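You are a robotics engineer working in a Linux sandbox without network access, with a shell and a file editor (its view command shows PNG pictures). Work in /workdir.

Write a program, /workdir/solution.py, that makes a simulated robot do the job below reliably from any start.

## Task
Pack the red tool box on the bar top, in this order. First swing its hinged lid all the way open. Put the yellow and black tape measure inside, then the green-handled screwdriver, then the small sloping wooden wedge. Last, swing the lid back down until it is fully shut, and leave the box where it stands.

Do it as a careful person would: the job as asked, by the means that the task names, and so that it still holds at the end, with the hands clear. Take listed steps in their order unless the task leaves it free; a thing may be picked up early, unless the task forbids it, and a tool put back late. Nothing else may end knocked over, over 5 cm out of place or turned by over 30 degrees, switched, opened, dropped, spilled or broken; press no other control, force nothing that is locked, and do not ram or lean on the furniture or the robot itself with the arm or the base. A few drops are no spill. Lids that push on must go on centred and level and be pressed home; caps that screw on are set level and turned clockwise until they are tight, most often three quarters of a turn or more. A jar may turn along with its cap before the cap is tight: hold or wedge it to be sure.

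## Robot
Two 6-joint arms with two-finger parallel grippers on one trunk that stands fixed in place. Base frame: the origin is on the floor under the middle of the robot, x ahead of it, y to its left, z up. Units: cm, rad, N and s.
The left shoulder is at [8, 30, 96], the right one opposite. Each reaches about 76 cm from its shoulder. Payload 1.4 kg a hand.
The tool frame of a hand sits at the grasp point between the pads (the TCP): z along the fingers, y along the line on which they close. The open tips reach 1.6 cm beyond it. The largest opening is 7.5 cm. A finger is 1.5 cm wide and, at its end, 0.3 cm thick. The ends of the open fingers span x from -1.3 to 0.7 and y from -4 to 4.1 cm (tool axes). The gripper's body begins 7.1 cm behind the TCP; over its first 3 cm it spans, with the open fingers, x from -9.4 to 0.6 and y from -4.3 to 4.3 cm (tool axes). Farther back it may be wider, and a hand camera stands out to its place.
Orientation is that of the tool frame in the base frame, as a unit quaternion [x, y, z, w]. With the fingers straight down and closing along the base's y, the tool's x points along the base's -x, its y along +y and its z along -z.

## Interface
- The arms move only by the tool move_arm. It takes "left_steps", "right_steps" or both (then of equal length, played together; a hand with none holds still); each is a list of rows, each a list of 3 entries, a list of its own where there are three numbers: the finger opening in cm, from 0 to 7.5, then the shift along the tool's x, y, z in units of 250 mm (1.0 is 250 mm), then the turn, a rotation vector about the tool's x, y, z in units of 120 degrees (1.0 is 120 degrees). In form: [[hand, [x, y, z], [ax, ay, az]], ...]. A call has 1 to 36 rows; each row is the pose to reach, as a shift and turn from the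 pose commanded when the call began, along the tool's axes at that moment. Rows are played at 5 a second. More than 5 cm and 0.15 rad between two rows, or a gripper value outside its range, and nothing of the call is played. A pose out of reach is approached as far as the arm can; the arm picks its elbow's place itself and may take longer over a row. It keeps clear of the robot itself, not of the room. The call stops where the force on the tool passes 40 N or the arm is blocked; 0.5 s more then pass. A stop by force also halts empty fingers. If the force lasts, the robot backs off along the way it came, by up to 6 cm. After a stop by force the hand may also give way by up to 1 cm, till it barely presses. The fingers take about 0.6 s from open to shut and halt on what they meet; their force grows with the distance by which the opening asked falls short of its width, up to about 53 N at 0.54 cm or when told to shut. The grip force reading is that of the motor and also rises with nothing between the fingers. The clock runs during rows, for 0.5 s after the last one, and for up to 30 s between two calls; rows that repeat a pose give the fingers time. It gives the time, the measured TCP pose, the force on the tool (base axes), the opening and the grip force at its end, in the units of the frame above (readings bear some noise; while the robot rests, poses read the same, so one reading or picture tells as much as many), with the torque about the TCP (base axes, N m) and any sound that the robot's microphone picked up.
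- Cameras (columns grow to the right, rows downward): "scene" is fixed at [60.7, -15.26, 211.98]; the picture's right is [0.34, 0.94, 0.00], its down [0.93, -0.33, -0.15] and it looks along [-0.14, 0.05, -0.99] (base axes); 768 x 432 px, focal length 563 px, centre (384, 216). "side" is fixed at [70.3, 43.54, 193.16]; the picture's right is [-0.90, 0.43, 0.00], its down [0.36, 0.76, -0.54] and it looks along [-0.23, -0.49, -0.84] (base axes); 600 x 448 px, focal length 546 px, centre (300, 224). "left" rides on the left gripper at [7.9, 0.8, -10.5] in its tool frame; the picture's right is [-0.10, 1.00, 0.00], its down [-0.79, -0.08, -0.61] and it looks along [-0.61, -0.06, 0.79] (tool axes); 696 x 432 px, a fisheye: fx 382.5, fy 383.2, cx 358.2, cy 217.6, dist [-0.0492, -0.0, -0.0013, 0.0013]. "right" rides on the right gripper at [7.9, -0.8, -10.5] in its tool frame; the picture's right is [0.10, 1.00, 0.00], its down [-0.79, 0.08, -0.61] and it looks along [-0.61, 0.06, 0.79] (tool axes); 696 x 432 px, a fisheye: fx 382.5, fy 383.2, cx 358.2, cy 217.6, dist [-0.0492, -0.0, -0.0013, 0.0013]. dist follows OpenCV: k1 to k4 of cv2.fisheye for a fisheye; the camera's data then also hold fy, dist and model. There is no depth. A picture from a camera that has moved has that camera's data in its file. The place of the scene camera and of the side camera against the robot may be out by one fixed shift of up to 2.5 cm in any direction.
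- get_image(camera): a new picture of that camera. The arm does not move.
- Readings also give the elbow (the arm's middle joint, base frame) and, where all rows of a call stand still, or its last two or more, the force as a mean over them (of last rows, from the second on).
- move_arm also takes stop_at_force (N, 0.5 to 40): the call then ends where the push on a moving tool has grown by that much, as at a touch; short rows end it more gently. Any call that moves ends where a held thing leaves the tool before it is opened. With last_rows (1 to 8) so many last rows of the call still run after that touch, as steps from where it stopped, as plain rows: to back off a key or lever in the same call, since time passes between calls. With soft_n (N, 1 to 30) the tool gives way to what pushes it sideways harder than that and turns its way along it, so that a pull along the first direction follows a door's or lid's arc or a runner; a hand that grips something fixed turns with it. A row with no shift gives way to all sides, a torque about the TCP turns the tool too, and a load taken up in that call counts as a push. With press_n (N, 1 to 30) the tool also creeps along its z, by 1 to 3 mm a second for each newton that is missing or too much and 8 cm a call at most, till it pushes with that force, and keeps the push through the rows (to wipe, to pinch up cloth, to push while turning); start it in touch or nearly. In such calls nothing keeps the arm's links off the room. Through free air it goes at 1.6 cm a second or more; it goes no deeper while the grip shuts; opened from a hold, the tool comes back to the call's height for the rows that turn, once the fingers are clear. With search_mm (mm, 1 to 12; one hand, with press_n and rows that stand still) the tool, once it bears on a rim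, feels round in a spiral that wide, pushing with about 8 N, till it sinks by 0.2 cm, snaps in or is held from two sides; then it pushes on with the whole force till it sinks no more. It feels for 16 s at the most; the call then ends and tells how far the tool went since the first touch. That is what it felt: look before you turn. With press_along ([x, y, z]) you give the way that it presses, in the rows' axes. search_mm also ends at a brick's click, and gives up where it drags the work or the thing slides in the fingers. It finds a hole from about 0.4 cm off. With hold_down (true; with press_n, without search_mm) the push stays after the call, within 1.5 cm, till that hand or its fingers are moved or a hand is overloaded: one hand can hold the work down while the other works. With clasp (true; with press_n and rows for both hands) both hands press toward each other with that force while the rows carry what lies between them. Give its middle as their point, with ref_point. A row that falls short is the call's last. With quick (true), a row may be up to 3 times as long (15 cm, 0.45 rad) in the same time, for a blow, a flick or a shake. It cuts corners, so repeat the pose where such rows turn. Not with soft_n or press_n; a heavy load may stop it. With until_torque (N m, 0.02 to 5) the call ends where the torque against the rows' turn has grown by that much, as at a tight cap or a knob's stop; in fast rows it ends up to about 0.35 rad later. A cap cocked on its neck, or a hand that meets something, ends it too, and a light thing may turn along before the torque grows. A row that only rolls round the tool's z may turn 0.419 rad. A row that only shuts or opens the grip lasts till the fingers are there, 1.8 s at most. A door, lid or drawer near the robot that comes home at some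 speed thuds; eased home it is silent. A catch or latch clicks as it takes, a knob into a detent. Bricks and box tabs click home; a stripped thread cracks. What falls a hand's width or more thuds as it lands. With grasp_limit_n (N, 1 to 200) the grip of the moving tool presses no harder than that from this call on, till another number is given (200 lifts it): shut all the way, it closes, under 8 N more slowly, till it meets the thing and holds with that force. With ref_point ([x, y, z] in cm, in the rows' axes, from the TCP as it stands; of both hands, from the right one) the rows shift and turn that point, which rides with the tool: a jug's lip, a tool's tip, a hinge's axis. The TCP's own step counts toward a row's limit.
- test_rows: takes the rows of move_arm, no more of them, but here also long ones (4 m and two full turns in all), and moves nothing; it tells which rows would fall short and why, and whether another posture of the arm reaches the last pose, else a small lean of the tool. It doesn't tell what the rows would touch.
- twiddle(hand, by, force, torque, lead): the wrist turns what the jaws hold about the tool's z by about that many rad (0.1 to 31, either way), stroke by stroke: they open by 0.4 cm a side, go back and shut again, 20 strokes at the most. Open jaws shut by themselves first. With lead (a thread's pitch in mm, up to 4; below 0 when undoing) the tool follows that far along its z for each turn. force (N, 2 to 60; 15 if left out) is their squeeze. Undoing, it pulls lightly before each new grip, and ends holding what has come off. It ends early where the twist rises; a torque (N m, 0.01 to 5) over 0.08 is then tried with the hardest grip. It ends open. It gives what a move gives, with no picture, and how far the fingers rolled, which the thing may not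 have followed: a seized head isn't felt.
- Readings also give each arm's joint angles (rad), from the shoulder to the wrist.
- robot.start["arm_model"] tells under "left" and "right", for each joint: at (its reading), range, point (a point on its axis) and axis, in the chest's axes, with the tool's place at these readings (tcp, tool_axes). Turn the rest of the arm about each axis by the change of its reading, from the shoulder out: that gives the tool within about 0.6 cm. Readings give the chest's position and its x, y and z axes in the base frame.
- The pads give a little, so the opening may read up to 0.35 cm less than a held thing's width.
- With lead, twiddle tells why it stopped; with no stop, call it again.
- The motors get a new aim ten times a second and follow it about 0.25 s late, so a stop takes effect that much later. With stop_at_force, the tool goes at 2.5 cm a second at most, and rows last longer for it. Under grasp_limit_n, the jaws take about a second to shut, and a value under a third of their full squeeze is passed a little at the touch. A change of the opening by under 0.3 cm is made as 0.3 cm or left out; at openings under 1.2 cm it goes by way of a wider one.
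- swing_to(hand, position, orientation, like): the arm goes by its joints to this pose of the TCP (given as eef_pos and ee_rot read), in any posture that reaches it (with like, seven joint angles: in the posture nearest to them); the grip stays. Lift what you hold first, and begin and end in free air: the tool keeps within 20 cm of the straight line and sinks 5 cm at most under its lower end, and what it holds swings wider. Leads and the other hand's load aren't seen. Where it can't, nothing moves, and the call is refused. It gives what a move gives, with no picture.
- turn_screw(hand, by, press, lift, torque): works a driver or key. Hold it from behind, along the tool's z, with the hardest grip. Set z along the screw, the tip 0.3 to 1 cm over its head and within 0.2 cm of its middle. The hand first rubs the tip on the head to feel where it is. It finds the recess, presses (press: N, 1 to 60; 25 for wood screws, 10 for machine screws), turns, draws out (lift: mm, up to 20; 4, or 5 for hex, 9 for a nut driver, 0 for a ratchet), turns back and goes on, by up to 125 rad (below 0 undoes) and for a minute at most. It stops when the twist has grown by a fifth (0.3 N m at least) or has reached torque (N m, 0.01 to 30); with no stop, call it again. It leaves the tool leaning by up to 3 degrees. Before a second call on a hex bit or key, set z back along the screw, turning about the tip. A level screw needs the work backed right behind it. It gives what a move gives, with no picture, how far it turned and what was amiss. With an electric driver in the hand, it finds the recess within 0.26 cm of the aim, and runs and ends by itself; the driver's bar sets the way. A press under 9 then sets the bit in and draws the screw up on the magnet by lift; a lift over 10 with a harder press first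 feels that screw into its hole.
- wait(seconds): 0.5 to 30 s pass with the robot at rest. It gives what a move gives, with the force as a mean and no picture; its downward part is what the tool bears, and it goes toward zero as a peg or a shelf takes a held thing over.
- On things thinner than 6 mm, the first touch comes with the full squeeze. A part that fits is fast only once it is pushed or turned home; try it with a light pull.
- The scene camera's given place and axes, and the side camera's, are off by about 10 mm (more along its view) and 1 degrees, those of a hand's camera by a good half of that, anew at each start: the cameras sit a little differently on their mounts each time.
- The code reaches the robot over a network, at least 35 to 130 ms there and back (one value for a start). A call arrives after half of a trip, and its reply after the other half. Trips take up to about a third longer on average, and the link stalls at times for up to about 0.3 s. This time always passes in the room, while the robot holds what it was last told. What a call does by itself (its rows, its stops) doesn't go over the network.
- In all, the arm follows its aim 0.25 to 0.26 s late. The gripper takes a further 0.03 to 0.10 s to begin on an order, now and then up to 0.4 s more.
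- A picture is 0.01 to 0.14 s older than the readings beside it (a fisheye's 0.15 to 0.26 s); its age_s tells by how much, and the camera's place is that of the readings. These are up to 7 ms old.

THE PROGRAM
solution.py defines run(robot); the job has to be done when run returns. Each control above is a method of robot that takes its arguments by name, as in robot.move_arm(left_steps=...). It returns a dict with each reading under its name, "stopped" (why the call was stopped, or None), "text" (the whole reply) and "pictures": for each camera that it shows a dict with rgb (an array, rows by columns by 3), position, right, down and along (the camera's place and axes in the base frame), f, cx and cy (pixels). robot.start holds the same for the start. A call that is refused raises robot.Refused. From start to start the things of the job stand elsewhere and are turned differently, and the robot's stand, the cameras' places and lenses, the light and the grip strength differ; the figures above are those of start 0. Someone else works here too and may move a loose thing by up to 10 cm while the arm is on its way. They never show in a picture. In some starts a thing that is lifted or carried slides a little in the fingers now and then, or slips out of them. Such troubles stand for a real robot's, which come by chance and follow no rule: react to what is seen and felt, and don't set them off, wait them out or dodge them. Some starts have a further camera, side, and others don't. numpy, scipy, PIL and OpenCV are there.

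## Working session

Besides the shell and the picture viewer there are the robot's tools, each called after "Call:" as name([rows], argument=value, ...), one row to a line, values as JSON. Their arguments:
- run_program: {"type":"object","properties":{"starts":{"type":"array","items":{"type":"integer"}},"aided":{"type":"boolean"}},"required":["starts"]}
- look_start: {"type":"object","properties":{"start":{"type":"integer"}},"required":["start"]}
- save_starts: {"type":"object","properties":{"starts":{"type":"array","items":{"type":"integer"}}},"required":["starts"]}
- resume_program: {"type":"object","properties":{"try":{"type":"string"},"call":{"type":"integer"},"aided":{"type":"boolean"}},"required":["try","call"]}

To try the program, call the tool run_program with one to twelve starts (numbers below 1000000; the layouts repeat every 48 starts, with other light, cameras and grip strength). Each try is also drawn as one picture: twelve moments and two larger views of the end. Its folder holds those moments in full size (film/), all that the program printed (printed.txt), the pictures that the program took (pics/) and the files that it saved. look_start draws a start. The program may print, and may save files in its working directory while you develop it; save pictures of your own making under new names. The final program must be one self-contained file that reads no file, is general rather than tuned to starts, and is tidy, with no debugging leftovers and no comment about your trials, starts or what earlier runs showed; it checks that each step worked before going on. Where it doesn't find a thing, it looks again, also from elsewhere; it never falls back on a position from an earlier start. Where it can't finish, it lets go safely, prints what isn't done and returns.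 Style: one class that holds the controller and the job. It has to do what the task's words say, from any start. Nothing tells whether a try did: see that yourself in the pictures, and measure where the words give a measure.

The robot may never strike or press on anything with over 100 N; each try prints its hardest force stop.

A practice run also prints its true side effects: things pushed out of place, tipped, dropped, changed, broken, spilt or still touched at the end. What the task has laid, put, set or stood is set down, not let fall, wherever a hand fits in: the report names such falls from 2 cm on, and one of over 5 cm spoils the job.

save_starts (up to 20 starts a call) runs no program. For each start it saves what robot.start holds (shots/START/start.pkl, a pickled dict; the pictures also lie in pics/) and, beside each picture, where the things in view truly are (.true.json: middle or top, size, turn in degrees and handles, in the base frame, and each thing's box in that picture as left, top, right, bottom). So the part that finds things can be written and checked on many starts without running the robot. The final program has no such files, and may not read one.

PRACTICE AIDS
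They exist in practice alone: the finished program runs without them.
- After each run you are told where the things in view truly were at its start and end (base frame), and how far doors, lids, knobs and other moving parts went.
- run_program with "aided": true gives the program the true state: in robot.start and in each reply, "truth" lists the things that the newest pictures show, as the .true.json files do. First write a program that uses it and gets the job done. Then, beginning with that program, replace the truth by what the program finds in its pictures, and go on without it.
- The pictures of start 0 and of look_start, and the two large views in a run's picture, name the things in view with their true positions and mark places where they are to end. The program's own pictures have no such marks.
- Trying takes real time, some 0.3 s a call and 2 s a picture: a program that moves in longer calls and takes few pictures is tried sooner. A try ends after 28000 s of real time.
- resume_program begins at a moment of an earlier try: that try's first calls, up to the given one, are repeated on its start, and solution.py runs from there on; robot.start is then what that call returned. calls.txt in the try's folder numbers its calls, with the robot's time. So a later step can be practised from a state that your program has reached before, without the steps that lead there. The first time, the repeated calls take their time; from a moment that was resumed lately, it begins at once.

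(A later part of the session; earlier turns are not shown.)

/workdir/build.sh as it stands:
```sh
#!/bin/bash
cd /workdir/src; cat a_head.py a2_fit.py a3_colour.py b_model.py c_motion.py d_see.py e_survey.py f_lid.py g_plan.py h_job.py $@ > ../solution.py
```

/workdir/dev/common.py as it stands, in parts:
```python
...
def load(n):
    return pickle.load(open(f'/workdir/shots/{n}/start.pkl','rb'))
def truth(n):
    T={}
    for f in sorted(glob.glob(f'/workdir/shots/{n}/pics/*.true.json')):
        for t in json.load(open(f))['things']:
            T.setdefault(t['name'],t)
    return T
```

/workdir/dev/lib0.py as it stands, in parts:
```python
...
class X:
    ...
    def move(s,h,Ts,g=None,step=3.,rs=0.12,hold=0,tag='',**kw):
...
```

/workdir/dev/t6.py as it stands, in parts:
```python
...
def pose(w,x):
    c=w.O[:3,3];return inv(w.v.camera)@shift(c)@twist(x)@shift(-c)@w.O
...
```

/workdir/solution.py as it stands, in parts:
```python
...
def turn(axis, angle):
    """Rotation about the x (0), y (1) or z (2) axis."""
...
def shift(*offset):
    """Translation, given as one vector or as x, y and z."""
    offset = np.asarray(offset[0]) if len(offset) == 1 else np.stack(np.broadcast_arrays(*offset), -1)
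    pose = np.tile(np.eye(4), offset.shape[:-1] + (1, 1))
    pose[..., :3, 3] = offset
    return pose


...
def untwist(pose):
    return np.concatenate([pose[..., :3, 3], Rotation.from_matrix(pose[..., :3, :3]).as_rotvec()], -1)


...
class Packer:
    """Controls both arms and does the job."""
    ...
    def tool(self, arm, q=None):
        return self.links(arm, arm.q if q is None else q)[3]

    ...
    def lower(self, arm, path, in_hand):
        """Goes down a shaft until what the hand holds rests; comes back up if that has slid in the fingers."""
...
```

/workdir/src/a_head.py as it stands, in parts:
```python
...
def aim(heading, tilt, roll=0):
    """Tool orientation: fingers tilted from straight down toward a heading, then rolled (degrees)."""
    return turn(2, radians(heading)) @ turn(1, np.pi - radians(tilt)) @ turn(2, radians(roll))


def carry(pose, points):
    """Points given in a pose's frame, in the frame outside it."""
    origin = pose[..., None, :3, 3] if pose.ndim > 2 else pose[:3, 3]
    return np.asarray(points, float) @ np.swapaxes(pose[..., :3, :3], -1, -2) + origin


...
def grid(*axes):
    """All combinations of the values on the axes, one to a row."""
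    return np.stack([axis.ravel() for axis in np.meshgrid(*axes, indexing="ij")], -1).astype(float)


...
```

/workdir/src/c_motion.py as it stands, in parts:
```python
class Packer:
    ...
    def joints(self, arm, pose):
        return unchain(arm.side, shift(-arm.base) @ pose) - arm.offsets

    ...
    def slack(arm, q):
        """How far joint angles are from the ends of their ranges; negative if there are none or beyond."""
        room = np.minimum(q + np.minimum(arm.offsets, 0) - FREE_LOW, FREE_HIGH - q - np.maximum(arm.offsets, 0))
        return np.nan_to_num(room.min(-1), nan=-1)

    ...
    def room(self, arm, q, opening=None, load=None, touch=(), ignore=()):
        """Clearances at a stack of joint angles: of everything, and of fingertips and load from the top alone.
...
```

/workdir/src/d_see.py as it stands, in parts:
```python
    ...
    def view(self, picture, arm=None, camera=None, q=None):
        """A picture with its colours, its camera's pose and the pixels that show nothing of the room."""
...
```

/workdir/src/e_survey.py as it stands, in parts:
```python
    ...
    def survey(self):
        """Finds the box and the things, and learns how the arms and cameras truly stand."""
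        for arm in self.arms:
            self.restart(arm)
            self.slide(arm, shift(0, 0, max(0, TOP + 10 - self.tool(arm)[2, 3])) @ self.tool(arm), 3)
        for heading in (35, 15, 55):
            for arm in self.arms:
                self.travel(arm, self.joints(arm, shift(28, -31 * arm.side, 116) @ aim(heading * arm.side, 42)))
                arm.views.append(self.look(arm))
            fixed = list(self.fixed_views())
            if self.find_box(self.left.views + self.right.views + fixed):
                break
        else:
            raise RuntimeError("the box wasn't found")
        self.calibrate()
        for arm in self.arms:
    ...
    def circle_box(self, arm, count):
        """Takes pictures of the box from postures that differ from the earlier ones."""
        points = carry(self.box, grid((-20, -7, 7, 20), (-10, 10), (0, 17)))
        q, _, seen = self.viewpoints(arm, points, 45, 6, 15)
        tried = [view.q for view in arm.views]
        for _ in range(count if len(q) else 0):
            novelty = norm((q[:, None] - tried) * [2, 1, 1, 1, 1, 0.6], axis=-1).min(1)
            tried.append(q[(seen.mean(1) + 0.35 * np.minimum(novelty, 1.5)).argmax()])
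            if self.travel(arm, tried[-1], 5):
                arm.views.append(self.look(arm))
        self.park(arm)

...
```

```bash
cd /workdir; cat src/h_job.py; cat dev/env.py dev/off.py dev/common.py dev/t10.py
```

```text
    # ------------------------------------------------------------ handling the things

    def confirm(self, arm, thing):
        """Looks at a thing again; tells whether it is still about where it was taken to be."""
        before = thing.pose
        if not self.sight(self.look(arm), thing):
            return False
        change = untwist(inv(before) @ thing.pose)
        return norm(change[:3]) < 1.5 and norm(change[3:]) < 0.12

    def push(self, arm, thing, start, end):
        """Shifts and turns a thing on the top with the shut fingers."""
        start, end = inv(thing.pose) @ start, inv(thing.pose) @ end
        self.grip(arm, 0)
        if self.travel(arm, self.joints(arm, shift(0, 0, 5) @ thing.pose @ start)) and self.confirm(arm, thing):
            start, end = thing.pose @ start, thing.pose @ end
            self.slide(arm, shift(0, 0, 5) @ start)
            self.settle(arm, 0.3)
            if self.slide(arm, start) and self.slide(arm, end, 0.7):
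                self.slide(arm, shift(1.5 * unit((start - end)[:3, 3])) @ end)
            self.slide(arm, shift(0, 0, 6) @ self.tool(arm, arm.goal))
        self.grip(arm, WIDE)

    def pick(self, arm, thing, grasps, index):
        """Takes a thing off the top, aiming by the hand's camera; tells whether the hand has it."""
        grasp, over = inv(thing.pose) @ grasps.tools[index], grasps.over[index]
        play = min((grasps.opening - grasps.width) / 6, 0.3)
        self.grip(arm, grasps.opening)
        if not (self.travel(arm, self.joints(arm, thing.pose @ grasp @ shift(0, 0, -over - 2))) and self.confirm(arm, thing)):
            return False
        for _ in range(4):
            self.slide(arm, thing.pose @ grasp @ shift(0, 0, -over))
            self.settle(arm, [0.25, play, 0.25], 8)
            if not self.confirm(arm, thing):
                return False
            if abs((inv(self.tool(arm)) @ thing.pose @ grasp @ shift(0, 0, -over))[1, 3]) < 1.2 * play:
                break
        target = thing.pose @ grasp
        if self.slide(arm, target, 0.9) and norm((self.tool(arm) - target)[:3, 3]) < 1.0:
            self.settle(arm, [0.4, 1, 0.2], 2)
            self.grip(arm, 0)
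            if abs(arm.width - grasps.width) < 0.9:
                arm.held, thing.in_hand = thing, grasps.holds[grasps.kind[index]]
                path = self.shaft(arm, target, 5, grasps.width)
                if path is not None and self.play(arm, path, 1.2, [0, 0, thing.weight], rest=2) and self.sight_held(arm):
                    return True
        self.release(arm, grasps.opening)
        self.slide(arm, target @ shift(0, 0, -over - 2))
        return False

    def release(self, arm, opening):
        arm.force = np.zeros(3)
        if arm.held:
            arm.held.pose, arm.held = self.tool(arm) @ arm.held.in_hand, None
        self.grip(arm, opening, gently=True)

    def put(self, arm, opening, spot):
        """Sets what the hand holds down in the box, or at a spot on the top; tells whether it has left the hand."""
        thing = arm.held
        for _ in range(5):
            in_hand = thing.in_hand
            tools = self.landings(arm, thing, in_hand[None], opening, spot).tools
            shafts = (self.shaft(arm, tool, 5 if spot is not None else RIM + 2.5, opening) for tool in tools[:24:3])
            path = next((shaft for shaft in shafts if shaft is not None and self.travel(arm, shaft[-1], 3) or arm.width < 1), None)
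            if not self.sight_held(arm):
                self.release(arm, WIDE)
                return True
            if path is not None and self.lower(arm, path, in_hand):
                self.release(arm, opening)
                self.play(arm, path, 1.3, rest=2)
                return True
        return False

    def lower(self, arm, path, in_hand):
        """Goes down a shaft until what the hand holds rests; comes back up if that has slid in the fingers."""
        def slid():
            return norm(carry(arm.held.in_hand, arm.held.corners) - carry(in_hand, arm.held.corners), axis=1).max() > 1.2

        if slid():
            return False
        self.settle(arm, 0.4, 2)
        if self.play(arm, path[:1:-1], 1.3, rest=2) and self.sight_held(arm) and not slid():
            self.settle(arm, 0.3, 3)
            sink = lowest(self.tool(arm, path[0]) @ arm.held.in_hand, arm.held) - lowest(self.tool(arm, path[0]) @ in_hand, arm.held)
            self.slide(arm, shift(0, 0, -sink - 0.2) @ self.tool(arm, path[0]), 0.7, np.zeros(3))
            return True
        self.play(arm, path[np.argmin(norm(path - arm.q, axis=1)):], 1.3, rest=2)
        return False

    def pack(self, thing):
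        for _ in range(14):
            self.locate(thing)
            if thing.packed:
                return
            move = self.plan(thing)
            self.park(self.left if move.arm is self.right else self.right)
            if move.grasps is None:
                self.push(move.arm, thing, move.start, move.end)
            elif self.pick(move.arm, thing, move.grasps, move.grasp):
                opening, origin = move.grasps.opening, level(thing.pose)
                if not (self.put(move.arm, opening, move.spot) or self.put(move.arm, opening, origin)):
                    raise RuntimeError(f"no place was found for the {thing.name}")
        raise RuntimeError(f"the {thing.name} couldn't be brought into the box")

    # ------------------------------------------------------------ the job

    def clear(self):
        """Opens both hands, low over the top if they hold something, and draws them back."""
        for arm in self.arms:
            if arm.held:
                while lowest(self.tool(arm) @ arm.held.in_hand, arm.held) > TOP + 1 and self.room(arm, arm.q[None])[0] > 1:
                    if not self.slide(arm, shift(0, 0, -1) @ self.tool(arm, arm.goal)):
                        break
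                self.release(arm, WIDE)
                self.slide(arm, shift(0, 0, 6) @ self.tool(arm, arm.goal))
            self.park(arm)

    def run(self):
        steps = [("open the lid", lambda: (self.survey(), self.open_lid()))]
        steps += [(f"put in the {thing.name}", lambda thing=thing: self.pack(thing)) for thing in self.things]
        steps.append(("shut the lid", self.shut_lid))
        try:
            while steps:
                steps[0][1]()
                self.clear()
                steps.pop(0)
            print("Done: the box is packed and shut.")
        except (RuntimeError, self.robot.Refused) as trouble:
            self.clear()
            print(f"Not done, as {trouble}:", ", ".join(name for name, _ in steps))


def run(robot):
    Packer(robot).run()
import pickle,glob,sys,time,os
from PIL import Image
for f in ('a_head','b_model'): exec(open('/workdir/src/%s.py'%f).read())
np.set_printoptions(precision=2,suppress=True,linewidth=190)
def logs(pat='01[45]_*'):
    return {int(f.split('start')[1].split('/')[0]):pickle.load(open(f,'rb')) for f in sorted(glob.glob('/workdir/runs/%s/log.pkl'%pat))}
def mosaic(ims,cols,W=464,H=None,name='c.jpg'):
    H=H or int(W*432/696);ims=[cv2.resize(np.ascontiguousarray(i),(W,H),interpolation=cv2.INTER_AREA if i.shape[1]>W else cv2.INTER_CUBIC) for i in ims]
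    while len(ims)%cols: ims.append(ims[0]*0)
    Image.fromarray(np.vstack([np.hstack(ims[i:i+cols]) for i in range(0,len(ims),cols)])).save('/workdir/dev/'+name,quality=88)
def label(im,t):
    im=np.ascontiguousarray(im).copy();cv2.putText(im,str(t),(5,24),0,.8,(255,0,255),2);return im
from env import *
exec(''.join(open('/workdir/src/%s.py'%f).read() for f in 'a2_fit a3_colour b_model c_motion d_see e_survey f_lid g_plan h_job'.split()))
class Fake:
    def __init__(s,log):
        s.start={'pictures':{}}
        for e in log[:2]:
            h=e['cam'];s.start['pictures'][h]=e['p'];s.start[h+'_joint angles']=np.insert(e['q'][h],2,0);s.start[h+'_gripper_width']=7.5
def getview(P,e):
    for a in P.arms: a.q=e['q'][a.name];a.width=e['width'][a.name]
    return P.view(e['p'],{'left':P.left,'right':P.right}.get(e['cam']))
def draw(im,p,body,pose,col):
    k=im.shape[1]/p['rgb'].shape[1]
    for a,b in carry(pose,rim(body,pose)):
        cv2.polylines(im,[(((project(p,np.linspace(a,b,12))+.5)*k-.5)*16).astype('i4')],False,col,1,cv2.LINE_AA,4)
def packer(n,log):
    P=Packer(Fake(log));c=pickle.load(open('/workdir/dev/cal.pkl','rb'))[n];P.box=c['box']
    for a in P.arms: a.offsets,a.base,a.mount=c['arms'][a.name]
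    return P
def tint(v):
    im=v.picture['rgb'].copy();m=v.masks
    for k,c in (('lid',(255,0,0)),('dark',(0,0,120)),('green',(0,255,0)),('wood',(255,0,255)),('yellow',(255,255,0))): im[getattr(m,k)]=c
    im[v.hidden]//=2
    return im
NAMES={'tape measure':('tape measure',(0,0,0)),'screwdriver':('cross head screwdriver',(-3.4,0,0)),'wedge':('pine wedge',(1.83,0,-.83))}
def truepose(T,thing):
    k,o=NAMES[thing.name];t=T[k];return shift(t['centre'])@turn(2,radians(t['yaw']))@shift(o)
import pickle, json, glob, numpy as np, os
def load(n):
    return pickle.load(open(f'/workdir/shots/{n}/start.pkl','rb'))
def truth(n):
    T={}
    for f in sorted(glob.glob(f'/workdir/shots/{n}/pics/*.true.json')):
        for t in json.load(open(f))['things']:
            T.setdefault(t['name'],t)
    return T
from off import *
L=logs();out={};part=int(sys.argv[1])
def err(b,tb): return np.r_[b[:2,3]-tb[:2],np.degrees(np.arctan2(b[1,0],b[0,0]))].round(1).tolist()
for n in list(L)[part::2]:
    t0=time.time();log=L[n];P=Packer(Fake(log));T=log[-1]['truth'];tb=T['tool box']['centre']
    V=[getview(P,e) for e in log if e['tag'] in('box','park')]
    ok=P.find_box([V[2],V[8]]);s=err(P.box,tb)
    P.left.views=[V[2]];P.right.views=[V[8]];P.calibrate();s2=err(P.box,tb)
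    P.left.views=[V[0]]+V[2:5];P.right.views=[V[1]]+V[8:11];P.calibrate()
    P.left.views=[V[0]]+V[2:8];P.right.views=[V[1]]+V[8:14];c=P.calibrate();c=P.calibrate()
    print(n,ok,s,s2,err(P.box,tb),c,'%.0fs'%(time.time()-t0));out[n]=dict(box=P.box,arms={a.name:(a.offsets,a.base,a.mount) for a in P.arms})
    W=P.box@turn(2,radians(-30))@shift(-tb[0],-tb[1],-TOP)
    for th in P.things:
        s='';O=W@truepose(T,th);t0=time.time()
        for e in log:
            v=getview(P,e);th.pose=None;px=project(v.picture,carry(inv(v.camera),O[:3,3])).astype(int)
            vis=0<px[0]<v.hidden.shape[1] and 0<px[1]<v.hidden.shape[0] and not v.hidden[px[1],px[0]]
            if P.sight(v,th):
                d=untwist(inv(O)@th.pose);bad=norm(d[:3])>(1.2 if v.arm else 5) or norm(d[3:])>.12
                s+=' %s%s%.1f/%.0f'%('!!' if bad else '',e['tag'][0]+e['cam'][0],norm(d[:3]),np.degrees(norm(d[3:])))
            elif vis and e['tag']!='box': s+=' -'+e['tag'][0]+e['cam'][0]
        print('   ',th.name[:5],s,'%.0fs'%(time.time()-t0))
pickle.dump(out,open('cal_%d.pkl'%part,'wb'))
```

```bash
cd /workdir; cat > src/z_debug.py <<'EOF'


# ======================= development only =======================
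import pickle as _pickle, time as _time, traceback as _tb, os as _os
np.set_printoptions(precision=2, suppress=True, linewidth=200)
_NAMES = {'tape measure': ('tape measure', (0, 0, 0)), 'screwdriver': ('cross head screwdriver', (-3.4, 0, 0)), 'wedge': ('pine wedge', (1.83, 0, -.83))}


class _Proxy:
    def __init__(s, robot):
        s.r, s.start, s.Refused = robot, robot.start, robot.Refused
        s.calls, s.clock, s.truth, s.f, s.depth, s.log, s.P = 0, 0, {}, open('trace.txt', 'w'), 0, [], None
        s.note(robot.start)

    def say(s, *a):
        print('[%3d %6.1f]' % (s.calls, s.clock), '  ' * s.depth + ' '.join(str(x) for x in a), file=s.f, flush=True)

    def note(s, r):
        s.clock = r.get('clock', s.clock)
        t = r.get('truth')
        if t:
            for x in (t['things'] if isinstance(t, dict) else t):
                s.truth[x['name']] = dict(x, at=s.calls)

    def __getattr__(s, name):
        def call(**k):
            s.calls += 1
            try:
                r = getattr(s.r, name)(**k)
            except s.Refused as e:
                s.say('REFUSED', name, e)
                raise
            s.note(r)
            if name == 'get_image':
                P = s.P
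                s.log.append(dict(call=s.calls, cam=k['camera'], p=r['pictures'][k['camera']], truth=dict(s.truth), state=_state(P)))
                s.say('picture', len(s.log) - 1, k['camera'])
            else:
                s.last = r
                extra = [l for l in r['text'].splitlines() if any(w in l.lower() for w in ('sound', 'reach', 'stop', 'heard', 'thud', 'click', 'left the', 'slip'))]
                if r['stopped'] or extra:
                    s.say('!!', name, r['stopped'], extra)
                for h in ('left', 'right'):
                    if h + '_steps' in k and s.verbose:
                        s.say('.', h, len(k[h + '_steps']), 'w %.2f' % r[h + '_gripper_width'], 'F', np.array(r[h + '_wrist_force']), 'pos', np.array(r[h + '_eef_pos']))
            return r
        return call
    verbose = True


def _state(P):
    keys = ('offsets', 'base', 'opening', 'force', 'q', 'width', 'mount', 'sent', 'goal', 'command', 'bias', 'way')
    return dict(box=P.box, lid=P.lid, fixed=dict(P.fixed),
                arms={a.name: dict({k: getattr(a, k, None) for k in keys}, held=a.held.name if a.held else None) for a in P.arms},
                things={t.name: dict(pose=t.pose, packed=t.packed, in_hand=getattr(t, 'in_hand', None)) for t in P.things})


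def _short(x):
    if isinstance(x, Record):
        if hasattr(x, 'name'): return x.name
        if hasattr(x, 'picture'): return 'view'
        if hasattr(x, 'cost') and hasattr(x, 'arm'):
            return 'move(%s %s cost %.1f)' % (x.arm.name, 'push' if x.grasps is None else 'direct' if x.spot is None else 'stage' + _short(x.spot), x.cost)
        if hasattr(x, 'costs'): return 'n=%d %s' % (len(x.costs), x.costs[:3])
        return 'rec'
    if isinstance(x, np.ndarray):
        if x.shape == (4, 4): return '<%s z%s>' % (x[:3, 3], x[:3, 2])
        return str(x) if x.size < 8 else 'arr%s' % (x.shape,)
    if isinstance(x, float): return '%.2f' % x
    if isinstance(x, list) and len(x) and isinstance(x[0], Record): return 'list'
    return str(x)


def _versus(P, name, args):
    T = P.robot.truth
    if P.box is None: return ''
    if name in ('follow_box', 'check_box', 'calibrate', 'swing_cage', 'swing_hook'):
        s = 'box %s %.1f lid %.1f' % (P.box[:3, 3], np.degrees(np.arctan2(P.box[1, 0], P.box[0, 0])), P.lid)
        if 'tool box' in T: s += ' | true %s %s lid %s' % (T['tool box']['centre'], T['tool box'].get('yaw'), T.get('tool box lid', {}).get('now'))
        return s
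    if name in ('sight', 'locate'):
        th = args[-1]
        if th.pose is None: return ''
        s = _short(th.pose) + ' yaw %.0f' % np.degrees(np.arctan2(th.pose[1, 0], th.pose[0, 0]))
        k, o = _NAMES[th.name]
        if k in T:
            O = shift(T[k]['centre']) @ turn(2, radians(T[k]['yaw'])) @ shift(o)
            s += ' | err %s %.0f deg' % (th.pose[:3, 3] - O[:3, 3], np.degrees(norm(untwist(inv(O) @ th.pose)[3:])))
        return s
    if name == 'sight_held':
        return 'w %.2f in_hand %s' % (args[0].width, untwist(args[0].held.in_hand))
    if name in ('settle', 'slide', 'travel', 'grip'):
        a = args[0]
        return 'miss %s w %.2f' % (untwist(inv(P.tool(a)) @ P.tool(a, a.goal)), a.width)
    return ''


def _wrap(name, enter):
    f = getattr(Packer, name)

    def g(self, *a, **k):
        R = self.robot
        head = '%s(%s)' % (name, ', '.join(_short(x) for x in a))
        if enter: R.say('>', head)
        R.depth += 1; t = _time.process_time()
        try:
            r = f(self, *a, **k)
        finally:
            R.depth -= 1
        t = _time.process_time() - t
        R.say('<' if enter else '=', name if enter else head, '->', _short(r), _versus(self, name, a), '(%.0fs cpu)' % t if t > 2 else '')
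        return r
    setattr(Packer, name, g)


for _n in ('survey open_lid shut_lid pack check_box locate plan push pick put lower lift_lip leave_lip enter_cage leave_cage release clear inspect').split():
    if hasattr(Packer, _n): _wrap(_n, True)
for _n in ('find_box follow_box calibrate sight sight_held shows_inside confirm settle slide travel grip swing_cage swing_hook choose_seat choose_facing landings restart').split():
    if hasattr(Packer, _n): _wrap(_n, False)


def run(robot):
    R = _Proxy(robot)
    P = R.P = Packer(R)
    try:
        P.run()
    except Exception:
        R.say(_tb.format_exc()); print(_tb.format_exc()[-600:])
    finally:
        for e in R.log:
            e['p'] = dict(e['p'], rgb=cv2.imencode('.png', e['p']['rgb'])[1])
        _pickle.dump(dict(log=R.log, start={k: v for k, v in robot.start.items()}), open('log.pkl', 'wb'))
        print('calls', R.calls, 'clock %.0f' % R.clock, 'cpu %.0f' % _time.process_time())
EOF
./build.sh z_debug.py; python -c "import ast;ast.parse(open('solution.py').read())"; df -h /workdir | tail -1; ls runs | tail -3; cat shots/0/pics/000_scene.true.json | head -c 1500
```

```text
/dev/vda        252G  2.5G   79G   4% /
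015_start90
015_start92
015_start95
{"time_s": 0.0, "things": [{"name": "tool box lid", "centre": [52.9, -6.2, 106.2], "handles": [[47.6, 3.0, 102.5]], "moves": "turns", "axis": [0.87, 0.5, 0.0], "pivot": [58.3, -15.5, 101.9], "now": -0.0, "shut_open": [0.0, 105.0], "box": [305, 138, 531, 349]}, {"name": "tape measure", "centre": [37.5, 29.4, 91.7], "size": [8.2, 7.2, 4.4], "yaw": 143.0, "tilt": 0, "foot_top_z": [89.5, 93.9], "box": [518, 107, 561, 148]}, {"name": "tool box", "centre": [53.0, -6.3, 95.6], "size": [40.0, 20.8, 12.3], "yaw": -150.0, "tilt": 0, "foot_top_z": [89.5, 101.8], "box": [309, 224, 450, 341]}, {"name": "cross head screwdriver", "centre": [56.5, -47.1, 90.8], "size": [22.0, 2.6, 2.6], "yaw": -34.0, "tilt": 0, "foot_top_z": [89.5, 92.0], "box": [222, 280, 257, 385]}, {"name": "pine wedge", "centre": [38.4, 10.0, 92.0], "size": [11.0, 3.6, 5.0], "yaw": 30.0, "tilt": 0, "foot_top_z": [89.5, 94.5], "box": [433, 142, 485, 184]}, {"name": "tape measure lock", "centre": [33.1, 31.2, 91.7], "handles": [[33.0, 31.3, 91.7]], "moves": "slides", "axis": [0.6, 0.8, 0.0], "now": 0.0, "shut_open": [0.0, 1.3]}, {"name": "tape hook", "centre": [36.2, 34.8, 91.7], "handles": [[36.4, 35.0, 91.7]], "moves": "slides", "axis": [-0.8, 0.6, 0.0], "now": -0.0, "shut_open": [0.0, 60.0], "box": [555, 109, 564, 115]}, {"name": "cooler door lock", "centre": [30.1, -52.0, 85.1], "handles": [[29.5, -52.0, 85.1]], "moves": "turns", "axis": [1.0, 0.0, 0.0], "pivot": [30.5, -52.0, 85.1], "now": 0.0, "shut_open": [90.0, 0.0
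```

Call:
run_program(starts=[0], aided=true)

```text
start 0: the program ran to its end; ended at 11 s after 12 calls; force stops 0; side effects: none; picture: runs/016_start0/film.png
truly, at the start (base frame, cm): tool box lid middle [52.9, -6.2, 106.2], turned to -0.0 degrees (shut 0.0, open 105.0); tape measure middle [37.5, 29.4, 91.7], turned 143.0 degrees; tool box middle [53.0, -6.3, 95.6], turned -150.0 degrees; cross head screwdriver middle [56.5, -47.1, 90.8], turned -34.0 degrees; pine wedge middle [38.4, 10.0, 92.0], turned 30.0 degrees; tape measure lock middle [33.1, 31.2, 91.7], slid to 0.0 (shut 0.0, open 1.3); tape hook middle [36.2, 34.8, 91.7], slid to -0.0 (shut 0.0, open 60.0); cooler door lock middle [30.1, -52.0, 85.1], turned to 0.0 degrees (shut 90.0, open 0.0); dishwasher start button middle [30.0, 38.0, 81.9], slid to -0.0 (shut 0.0, open 0.2); cancel button middle [30.0, 47.5, 81.5], slid to -0.0 (shut 0.0, open 0.2); rinse program button middle [30.0, 52.5, 81.5], slid to -0.0 (shut 0.0, open 0.2); rapid program button middle [30.0, 54.8, 81.5], slid to -0.0 (shut 0.0, open 0.2); glass program button middle [30.0, 57.2, 81.5], slid to -0.0 (shut 0.0, open 0.2); pine lath middle [58.8, 47.5, 89.7], turned -97.0 degrees; eco program button middle [30.0, 59.5, 81.5], slid to -0.0 (shut 0.0, open 0.2); normal program button middle [30.0, 61.8, 81.5], slid to -0.0 (shut 0.0, open 0.2)
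truly, at the end (base frame, cm): tool box lid middle [52.9, -6.2, 106.2], turned to -0.0 degrees (shut 0.0, open 105.0); tape measure middle [37.5, 29.4, 91.7], turned 143.0 degrees; tool box middle [53.0, -6.3, 95.6], turned -150.0 degrees; cross head screwdriver middle [56.5, -47.1, 90.8], turned -34.0 degrees; pine wedge middle [38.4, 10.0, 92.0], turned 30.0 degrees; tape measure lock middle [33.1, 31.2, 91.7], slid to 0.0 (shut 0.0, open 1.3); tape hook middle [36.2, 34.8, 91.7], slid to -0.0 (shut 0.0, open 60.0); dishwasher start button middle [30.0, 38.0, 81.9], slid to -0.0 (shut 0.0, open 0.2); cooler door lock middle [30.1, -52.0, 85.1], turned to 0.0 degrees (shut 90.0, open 0.0); cancel button middle [30.0, 47.5, 81.5], slid to -0.0 (shut 0.0, open 0.2); rinse program button middle [30.0, 52.5, 81.5], slid to -0.0 (shut 0.0, open 0.2); rapid program button middle [30.0, 54.8, 81.5], slid to -0.0 (shut 0.0, open 0.2); glass program button middle [30.0, 57.2, 81.5], slid to -0.0 (shut 0.0, open 0.2); eco program button middle [30.0, 59.5, 81.5], slid to -0.0 (shut 0.0, open 0.2); pine lath middle [58.8, 47.5, 89.7], turned -97.0 degrees; normal program button middle [30.0, 61.8, 81.5], slid to -0.0 (shut 0.0, open 0.2)
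truly, parts that move: tool box lid turns from 0 (shut) to 105 (open) degrees: -0 at the start, -0 to -0 on the way, -0 at the end; tape measure lock slides from 0 (shut) to 13 (open) mm: 0 at the start, 0 to 0 on the way, 0 at the end; tape hook slides from 0 (shut) to 600 (open) mm: -0 at the start, -0 to -0 on the way, -0 at the end; cooler door lock turns from 90 (shut) to 0 (open) degrees: 0 at the start, 0 to 0 on the way, 0 at the end; dishwasher start button slides from 0 (shut) to 2 (open) mm: -0 at the start, -0 to -0 on the way, -0 at the end; cancel button slides from 0 (shut) to 2 (open) mm: -0 at the start, -0 to -0 on the way, -0 at the end; rinse program button slides from 0 (shut) to 2 (open) mm: -0 at the start, -0 to -0 on the way, -0 at the end; rapid program button slides from 0 (shut) to 2 (open) mm: -0 at the start, -0 to -0 on the way, -0 at the end
Not done, as the box wasn't seen clearly: open the lid, put in the tape measure, put in the screwdriver, put in the wedge, shut the lid
calls 12 clock 11 cpu 8
```

```bash
cd /workdir; cat runs/016_start0/trace.txt; cat runs/016_start0/calls.txt | cut -c1-200
```

```text
[  0    0.0] > survey()
[  1    0.8]   = restart(left) -> None  
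[  2    1.8]     . left 2 w 7.50 F [ 0.5  0.3 -0.1] pos [ 30.75  29.94 103.08]
[  2    1.8]   = slide(left, <[ 30.72  29.9  103.07] z[ 0.  0. -1.]>, 3) -> True  
[  3    2.7]   = restart(right) -> None  
[  4    3.7]     . right 2 w 7.50 F [ 0.3 -0.2  0.1] pos [ 23.75 -46.37 103.46]
[  4    3.7]   = slide(right, <[ 23.73 -46.39 103.41] z[ 0.   -0.01 -1.  ]>, 3) -> True  
[  4    3.7]   = travel(left, [-0.34 -0.3   1.39  1.57  0.99 -0.81]) -> False  
[  5    3.7]   picture 0 left
[  5    3.7]   = travel(right, [-0.34 -0.3   1.39  1.57  0.99 -0.81]) -> False  
[  6    3.7]   picture 1 right
[  7    3.7]   picture 2 scene
[  8    3.7]   picture 3 side
[  8    3.7]   = find_box(list) -> True  
[  8    3.7]   = calibrate() -> [0, 1] box [51.52 -6.2  89.5 ] 31.5 lid 0.0 | true [53.0, -6.3, 95.6] -150.0 lid -0.0 
[  9    7.7]     . left 8 w 7.50 F [ 0.  -1.6 -3.4] pos [ 28.91  34.98 110.83]
[  9    7.7]   = travel(left, [-0.25 -0.26  1.54  1.41  1.46 -0.23]) -> True miss [-0.16  0.02 -0.15  0.   -0.01 -0.  ] w 7.50 
[ 10    7.7]   picture 4 left
[ 10    7.7]   = sight(view, tape measure) -> True <[36.6  27.79 90.96] z[0. 0. 1.]> yaw 147 | err [-0.9  -1.61 -0.74] 4 deg 
[ 10    7.7]   = sight(view, screwdriver) -> False  
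[ 10    7.7]   = sight(view, wedge) -> True <[39.07  9.46 91.2 ] z[0. 0. 1.]> yaw 37 | err [-0.92 -1.45  0.03] 7 deg 
[ 11   11.1]     . right 8 w 7.50 F [-0.1 -1.4 -0.7] pos [ 29.32 -35.1  110.31]
[ 11   11.1]   = travel(right, [-0.25 -0.27  1.57  1.39  1.47 -0.23]) -> True miss [ 0.14 -0.15 -0.2   0.   -0.   -0.  ] w 7.50 
[ 12   11.1]   picture 5 right
[ 12   11.1]   = sight(view, tape measure) -> False <[36.6  27.79 90.96] z[0. 0. 1.]> yaw 147 | err [-0.9  -1.61 -0.74] 4 deg 
[ 12   11.1]   = sight(view, screwdriver) -> True <[ 53.42 -45.45  91.23] z[ 0. -0.  1.]> yaw -34 | err [-0.26 -0.25  0.43] 0 deg 
[ 12   11.1]   = sight(view, wedge) -> False <[39.07  9.46 91.2 ] z[0. 0. 1.]> yaw 37 | err [-0.92 -1.45  0.03] 7 deg 
[ 12   11.1]   = calibrate() -> [1, 2] box [53.64 -7.4  89.5 ] 29.3 lid 0.0 | true [53.0, -6.3, 95.6] -150.0 lid -0.0 
[ 12   11.1]   = calibrate() -> [1, 2] box [53.83 -7.44 89.5 ] 28.9 lid 0.0 | true [53.0, -6.3, 95.6] -150.0 lid -0.0 
[ 12   11.1]   = calibrate() -> [1, 2] box [53.88 -7.44 89.5 ] 28.8 lid 0.0 | true [53.0, -6.3, 95.6] -150.0 lid -0.0 
[ 12   11.1]   = calibrate() -> [1, 2] box [53.89 -7.45 89.5 ] 28.8 lid 0.0 | true [53.0, -6.3, 95.6] -150.0 lid -0.0 
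[ 12   11.1]   = calibrate() -> [1, 2] box [53.89 -7.45 89.5 ] 28.8 lid 0.0 | true [53.0, -6.3, 95.6] -150.0 lid -0.0 
[ 12   11.1] > clear()
[ 12   11.1] < clear -> None  
1 0.8 s swing_to
2 1.8 s move_arm
3 2.7 s swing_to
4 3.7 s move_arm
5 3.8 s get_image
6 4.0 s get_image
7 4.2 s get_image
8 4.3 s get_image
9 7.7 s move_arm
10 7.8 s get_image
11 11.1 s move_arm
12 11.2 s get_image
```

```bash
cd /workdir/dev; cat > rl.py <<'EOF'
"""replay helpers for logs written by z_debug"""
from off import *
class Rob:
    Refused=type('Refused',(Exception,),{})
    def __init__(s,start): s.start=start
def runlog(tag):
    f=sorted(glob.glob('/workdir/runs/%s*/log.pkl'%tag))[-1];d=pickle.load(open(f,'rb'))
    for e in d['log']: e['p']['rgb']=cv2.imdecode(e['p']['rgb'],1)
    return d
def restore(d,i):
    P=Packer(Rob(d['start']));s=d['log'][i]['state'];P.box,P.lid,P.fixed=s['box'],s['lid'],dict(s['fixed'])
    for t in P.things: vars(t).update(s['things'][t.name])
    for a in P.arms:
        vars(a).update(s['arms'][a.name]);a.held=next((t for t in P.things if t.name==a.held),None)
    return P
def viewof(d,i,P=None):
    P=P or restore(d,i);e=d['log'][i];arm={'left':P.left,'right':P.right}.get(e['cam'])
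    return P,P.view(e['p'],arm,camera=None if arm else P.fixed.get(e['cam']))
EOF
cat > t11.py <<'EOF'
from rl import *
d=runlog('016');P=restore(d,5);arm=P.left
print(arm.mount)
points = carry(P.box, grid((-20, -7, 7, 20), (-10, 10), (0, 17)))
count=4000;reach=45;steep=15
middle = points.mean(0)
bearing = np.degrees(np.arctan2(middle[1] + 30 * arm.side, middle[0] - 6))
heading, dip, roll = P.random.uniform([bearing - 60, steep, -80], [bearing + 60, 85, 80], (count, 3)).T
for r0 in (90,-90):
  cameras = (shift(middle) @ aim(heading, 90 - dip, roll + r0) @ turn(0, -0.25)@ shift(P.random.uniform(0.8, 1.25, (count, 1)) * reach * [0, np.sin(0.25), -np.cos(0.25)]))
  q = P.joints(arm, cameras @ inv(arm.mount))
  ok=P.slack(arm,q)>.05;print(r0,ok.sum(), np.minimum(*P.room(arm,q[ok])).round(1)[:30] if ok.any() else '')
print(P.tool(arm)@arm.mount)
print(P.room(arm,arm.q[None]))
for h in (35,15,55):
  for t in (30,42,50):
    for z in (110,116): print(h,t,z,P.slack(arm,P.joints(arm, shift(28, -31 * arm.side, z) @ aim(h * arm.side, t))),P.joints(arm, shift(28, -31 * arm.side, z) @ aim(h * arm.side, t)))
EOF
OMP_NUM_THREADS=1 python t11.py
```

```text
[[ -0.11  -0.79  -0.61   7.58]
 [  0.99  -0.09  -0.06   0.51]
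 [ -0.    -0.61   0.79 -10.28]
 [  0.     0.     0.     1.  ]]
90 481 [ 6.   6.   5.   6.   6.   6.   6.   2.2  1.6  6.   5.8  6.   4.2  4.8  6.   4.4  6.   6.   6.   6.  -5.   6.   6.   6.   6.   3.1  6.   6.   6.   6. ]
-90 192 [3.5 6.  6.  6.  6.  6.  6.  6.  6.  6.  6.  6.  5.7 1.5 6.  1.9 3.7 6.  6.  6.  3.3 6.  5.2 6.  6.  6.  6.  6.  6.  3. ]
[[  0.09   0.42   0.9   17.49]
 [  0.99  -0.09  -0.06  35.51]
 [  0.05   0.9   -0.43 116.63]
 [  0.     0.     0.     1.  ]]
(array([6.]), array([19.77]))
35 30 110 0.025040254280345176 [-0.19 -0.31  1.61  1.46  1.2  -0.73]
35 30 116 -0.2264787680804763 [-0.19 -0.16  1.21  1.71  1.2  -0.73]
35 42 110 0.14471386248042695 [-0.34 -0.44  1.75  1.34  0.99 -0.81]
35 42 116 -0.08405573107371689 [-0.34 -0.3   1.39  1.57  0.99 -0.81]
35 50 110 0.21508821431134773 [-0.45 -0.51  1.85  1.27  0.84 -0.85]
35 50 116 -0.001915274168534875 [-0.45 -0.38  1.51  1.49  0.84 -0.85]
15 30 110 0.12686593050707806 [-0.12 -0.37  1.66  1.36  1.38 -0.34]
15 30 116 -0.11483121285443842 [-0.12 -0.23  1.28  1.6   1.38 -0.34]
15 42 110 0.31090556187251916 [-0.21 -0.55  1.84  1.18  1.26 -0.36]
15 42 116 0.0974471028546644 [-0.21 -0.41  1.49  1.39  1.26 -0.36]
15 50 110 0.43462504349927045 [-0.28 -0.66  1.96  1.05  1.17 -0.37]
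15 50 116 0.23787645645351563 [-0.28 -0.53  1.63  1.25  1.17 -0.37]
55 30 110 -0.1355974740480017 [-0.24 -0.22  1.53  1.62  1.09 -1.15]
55 30 116 -0.4034778495145075 [-0.24 -0.07  1.11  1.89  1.09 -1.15]
55 42 110 -0.1165533828618639 [-0.4  -0.27  1.62  1.6   0.86 -1.29]
55 42 116 -0.3684091377223926 [-0.4  -0.13  1.24  1.85  0.86 -1.29]
55 50 110 -0.13439906332628393 [-0.51 -0.28  1.68  1.62  0.7  -1.41]
55 50 116 -0.37879053191221246 [-0.51 -0.16  1.32  1.86  0.7  -1.41]
```

```bash
cd /workdir; python - <<'EOF'
import re
p='src/e_survey.py';s=open(p).read()
s=s.replace("for heading in (35, 15, 55):","for heading, tilt in ((35, 42), (15, 42), (35, 54)):").replace("shift(28, -31 * arm.side, 116) @ aim(heading * arm.side, 42)","shift(28, -31 * arm.side, 111) @ aim(heading * arm.side, tilt)").replace("points, 45, 6, 15)","points, 45, 5.5, 15)")
open(p,'w').write(s)
EOF
./build.sh z_debug.py
```

```text
(no output)
```

Call:
run_program(starts=[0], aided=true)

```text
start 0: the program ran to its end; ended at 152 s after 75 calls; force stops 0; side effects: none; picture: runs/017_start0/film.png
truly, at the start (base frame, cm): tool box lid middle [52.9, -6.2, 106.2], turned to -0.0 degrees (shut 0.0, open 105.0); tape measure middle [37.5, 29.4, 91.7], turned 143.0 degrees; tool box middle [53.0, -6.3, 95.6], turned -150.0 degrees; cross head screwdriver middle [56.5, -47.1, 90.8], turned -34.0 degrees; pine wedge middle [38.4, 10.0, 92.0], turned 30.0 degrees; tape measure lock middle [33.1, 31.2, 91.7], slid to 0.0 (shut 0.0, open 1.3); tape hook middle [36.2, 34.8, 91.7], slid to -0.0 (shut 0.0, open 60.0); cooler door lock middle [30.1, -52.0, 85.1], turned to 0.0 degrees (shut 90.0, open 0.0); dishwasher start button middle [30.0, 38.0, 81.9], slid to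 -0.0 (shut 0.0, open 0.2); cancel button middle [30.0, 47.5, 81.5], slid to -0.0 (shut 0.0, open 0.2); rinse program button middle [30.0, 52.5, 81.5], slid to -0.0 (shut 0.0, open 0.2); rapid program button middle [30.0, 54.8, 81.5], slid to -0.0 (shut 0.0, open 0.2); glass program button middle [30.0, 57.2, 81.5], slid to -0.0 (shut 0.0, open 0.2); pine lath middle [58.8, 47.5, 89.7], turned -97.0 degrees; eco program button middle [30.0, 59.5, 81.5], slid to -0.0 (shut 0.0, open 0.2); normal program button middle [30.0, 61.8, 81.5], slid to -0.0 (shut 0.0, open 0.2)
truly, at the end (base frame, cm): tool box lid middle [61.8, -21.7, 111.2], turned to 105.0 degrees (shut 0.0, open 105.0); tape measure middle [37.5, 29.4, 91.7], turned 143.0 degrees; tool box middle [53.2, -6.5, 95.7], turned -150.0 degrees; cross head screwdriver middle [56.5, -47.1, 90.8], turned -34.0 degrees; pine wedge middle [38.4, 10.0, 92.0], turned 30.0 degrees; tape measure lock middle [33.1, 31.2, 91.7], slid to 0.0 (shut 0.0, open 1.3); tape hook middle [36.2, 34.8, 91.7], slid to -0.0 (shut 0.0, open 60.0); dishwasher start button middle [30.0, 38.0, 81.9], slid to -0.0 (shut 0.0, open 0.2); cooler door lock middle [30.1, -52.0, 85.1], turned to 0.0 degrees (shut 90.0, open 0.0); cancel button middle [30.0, 47.5, 81.5], slid to -0.0 (shut 0.0, open 0.2); rinse program button middle [30.0, 52.5, 81.5], slid to -0.0 (shut 0.0, open 0.2); rapid program button middle [30.0, 54.8, 81.5], slid to -0.0 (shut 0.0, open 0.2); glass program button middle [30.0, 57.2, 81.5], slid to -0.0 (shut 0.0, open 0.2); eco program button middle [30.0, 59.5, 81.5], slid to -0.0 (shut 0.0, open 0.2); normal program button middle [30.0, 61.8, 81.5], slid to -0.0 (shut 0.0, open 0.2); pine lath middle [58.8, 47.5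, 89.7], turned -97.0 degrees
truly, parts that move: tool box lid turns from 0 (shut) to 105 (open) degrees: -0 at the start, -0 to 105 on the way, 105 at the end; tape measure lock slides from 0 (shut) to 13 (open) mm: 0 at the start, 0 to 0 on the way, 0 at the end; tape hook slides from 0 (shut) to 600 (open) mm: -0 at the start, -0 to -0 on the way, -0 at the end; cooler door lock turns from 90 (shut) to 0 (open) degrees: 0 at the start, 0 to 0 on the way, 0 at the end; dishwasher start button slides from 0 (shut) to 2 (open) mm: -0 at the start, -0 to -0 on the way, -0 at the end; cancel button slides from 0 (shut) to 2 (open) mm: -0 at the start, -0 to -0 on the way, -0 at the end; rinse program button slides from 0 (shut) to 2 (open) mm: -0 at the start, -0 to -0 on the way, -0 at the end; rapid program button slides from 0 (shut) to 2 (open) mm: -0 at the start, -0 to -0 on the way, -0 at the end
^^^^^^^^^^^^^^^^^^^^^^^^^^^^^^^^^^^^^^^^^^^^^^^^^^^^^^^^^^^^^^^^^^^^^^^
  File "solution.py", line 1114, in strain
    (clear, heights), (above, _) = [self.room(arm, angles[able], **conditions) for angles in q]
                                    ~~~~~~~~~^^^^^^^^^^^^^^^^^^^^^^^^^^^^^^^^^
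  File "solution.py", line 472, in room
    frames.append(frames[3] @ in_hand)
                  ~~~~~~~~~~^~~~~~~~~
ValueError: operands could not be broadcast together with remapped shapes [original->remapped]: (2098,4,4)->(2098,newaxis,newaxis) (2592,4,4)->(2592,newaxis,newaxis)  and requested shape (4,4)

calls 75 clock 152 cpu 16
```

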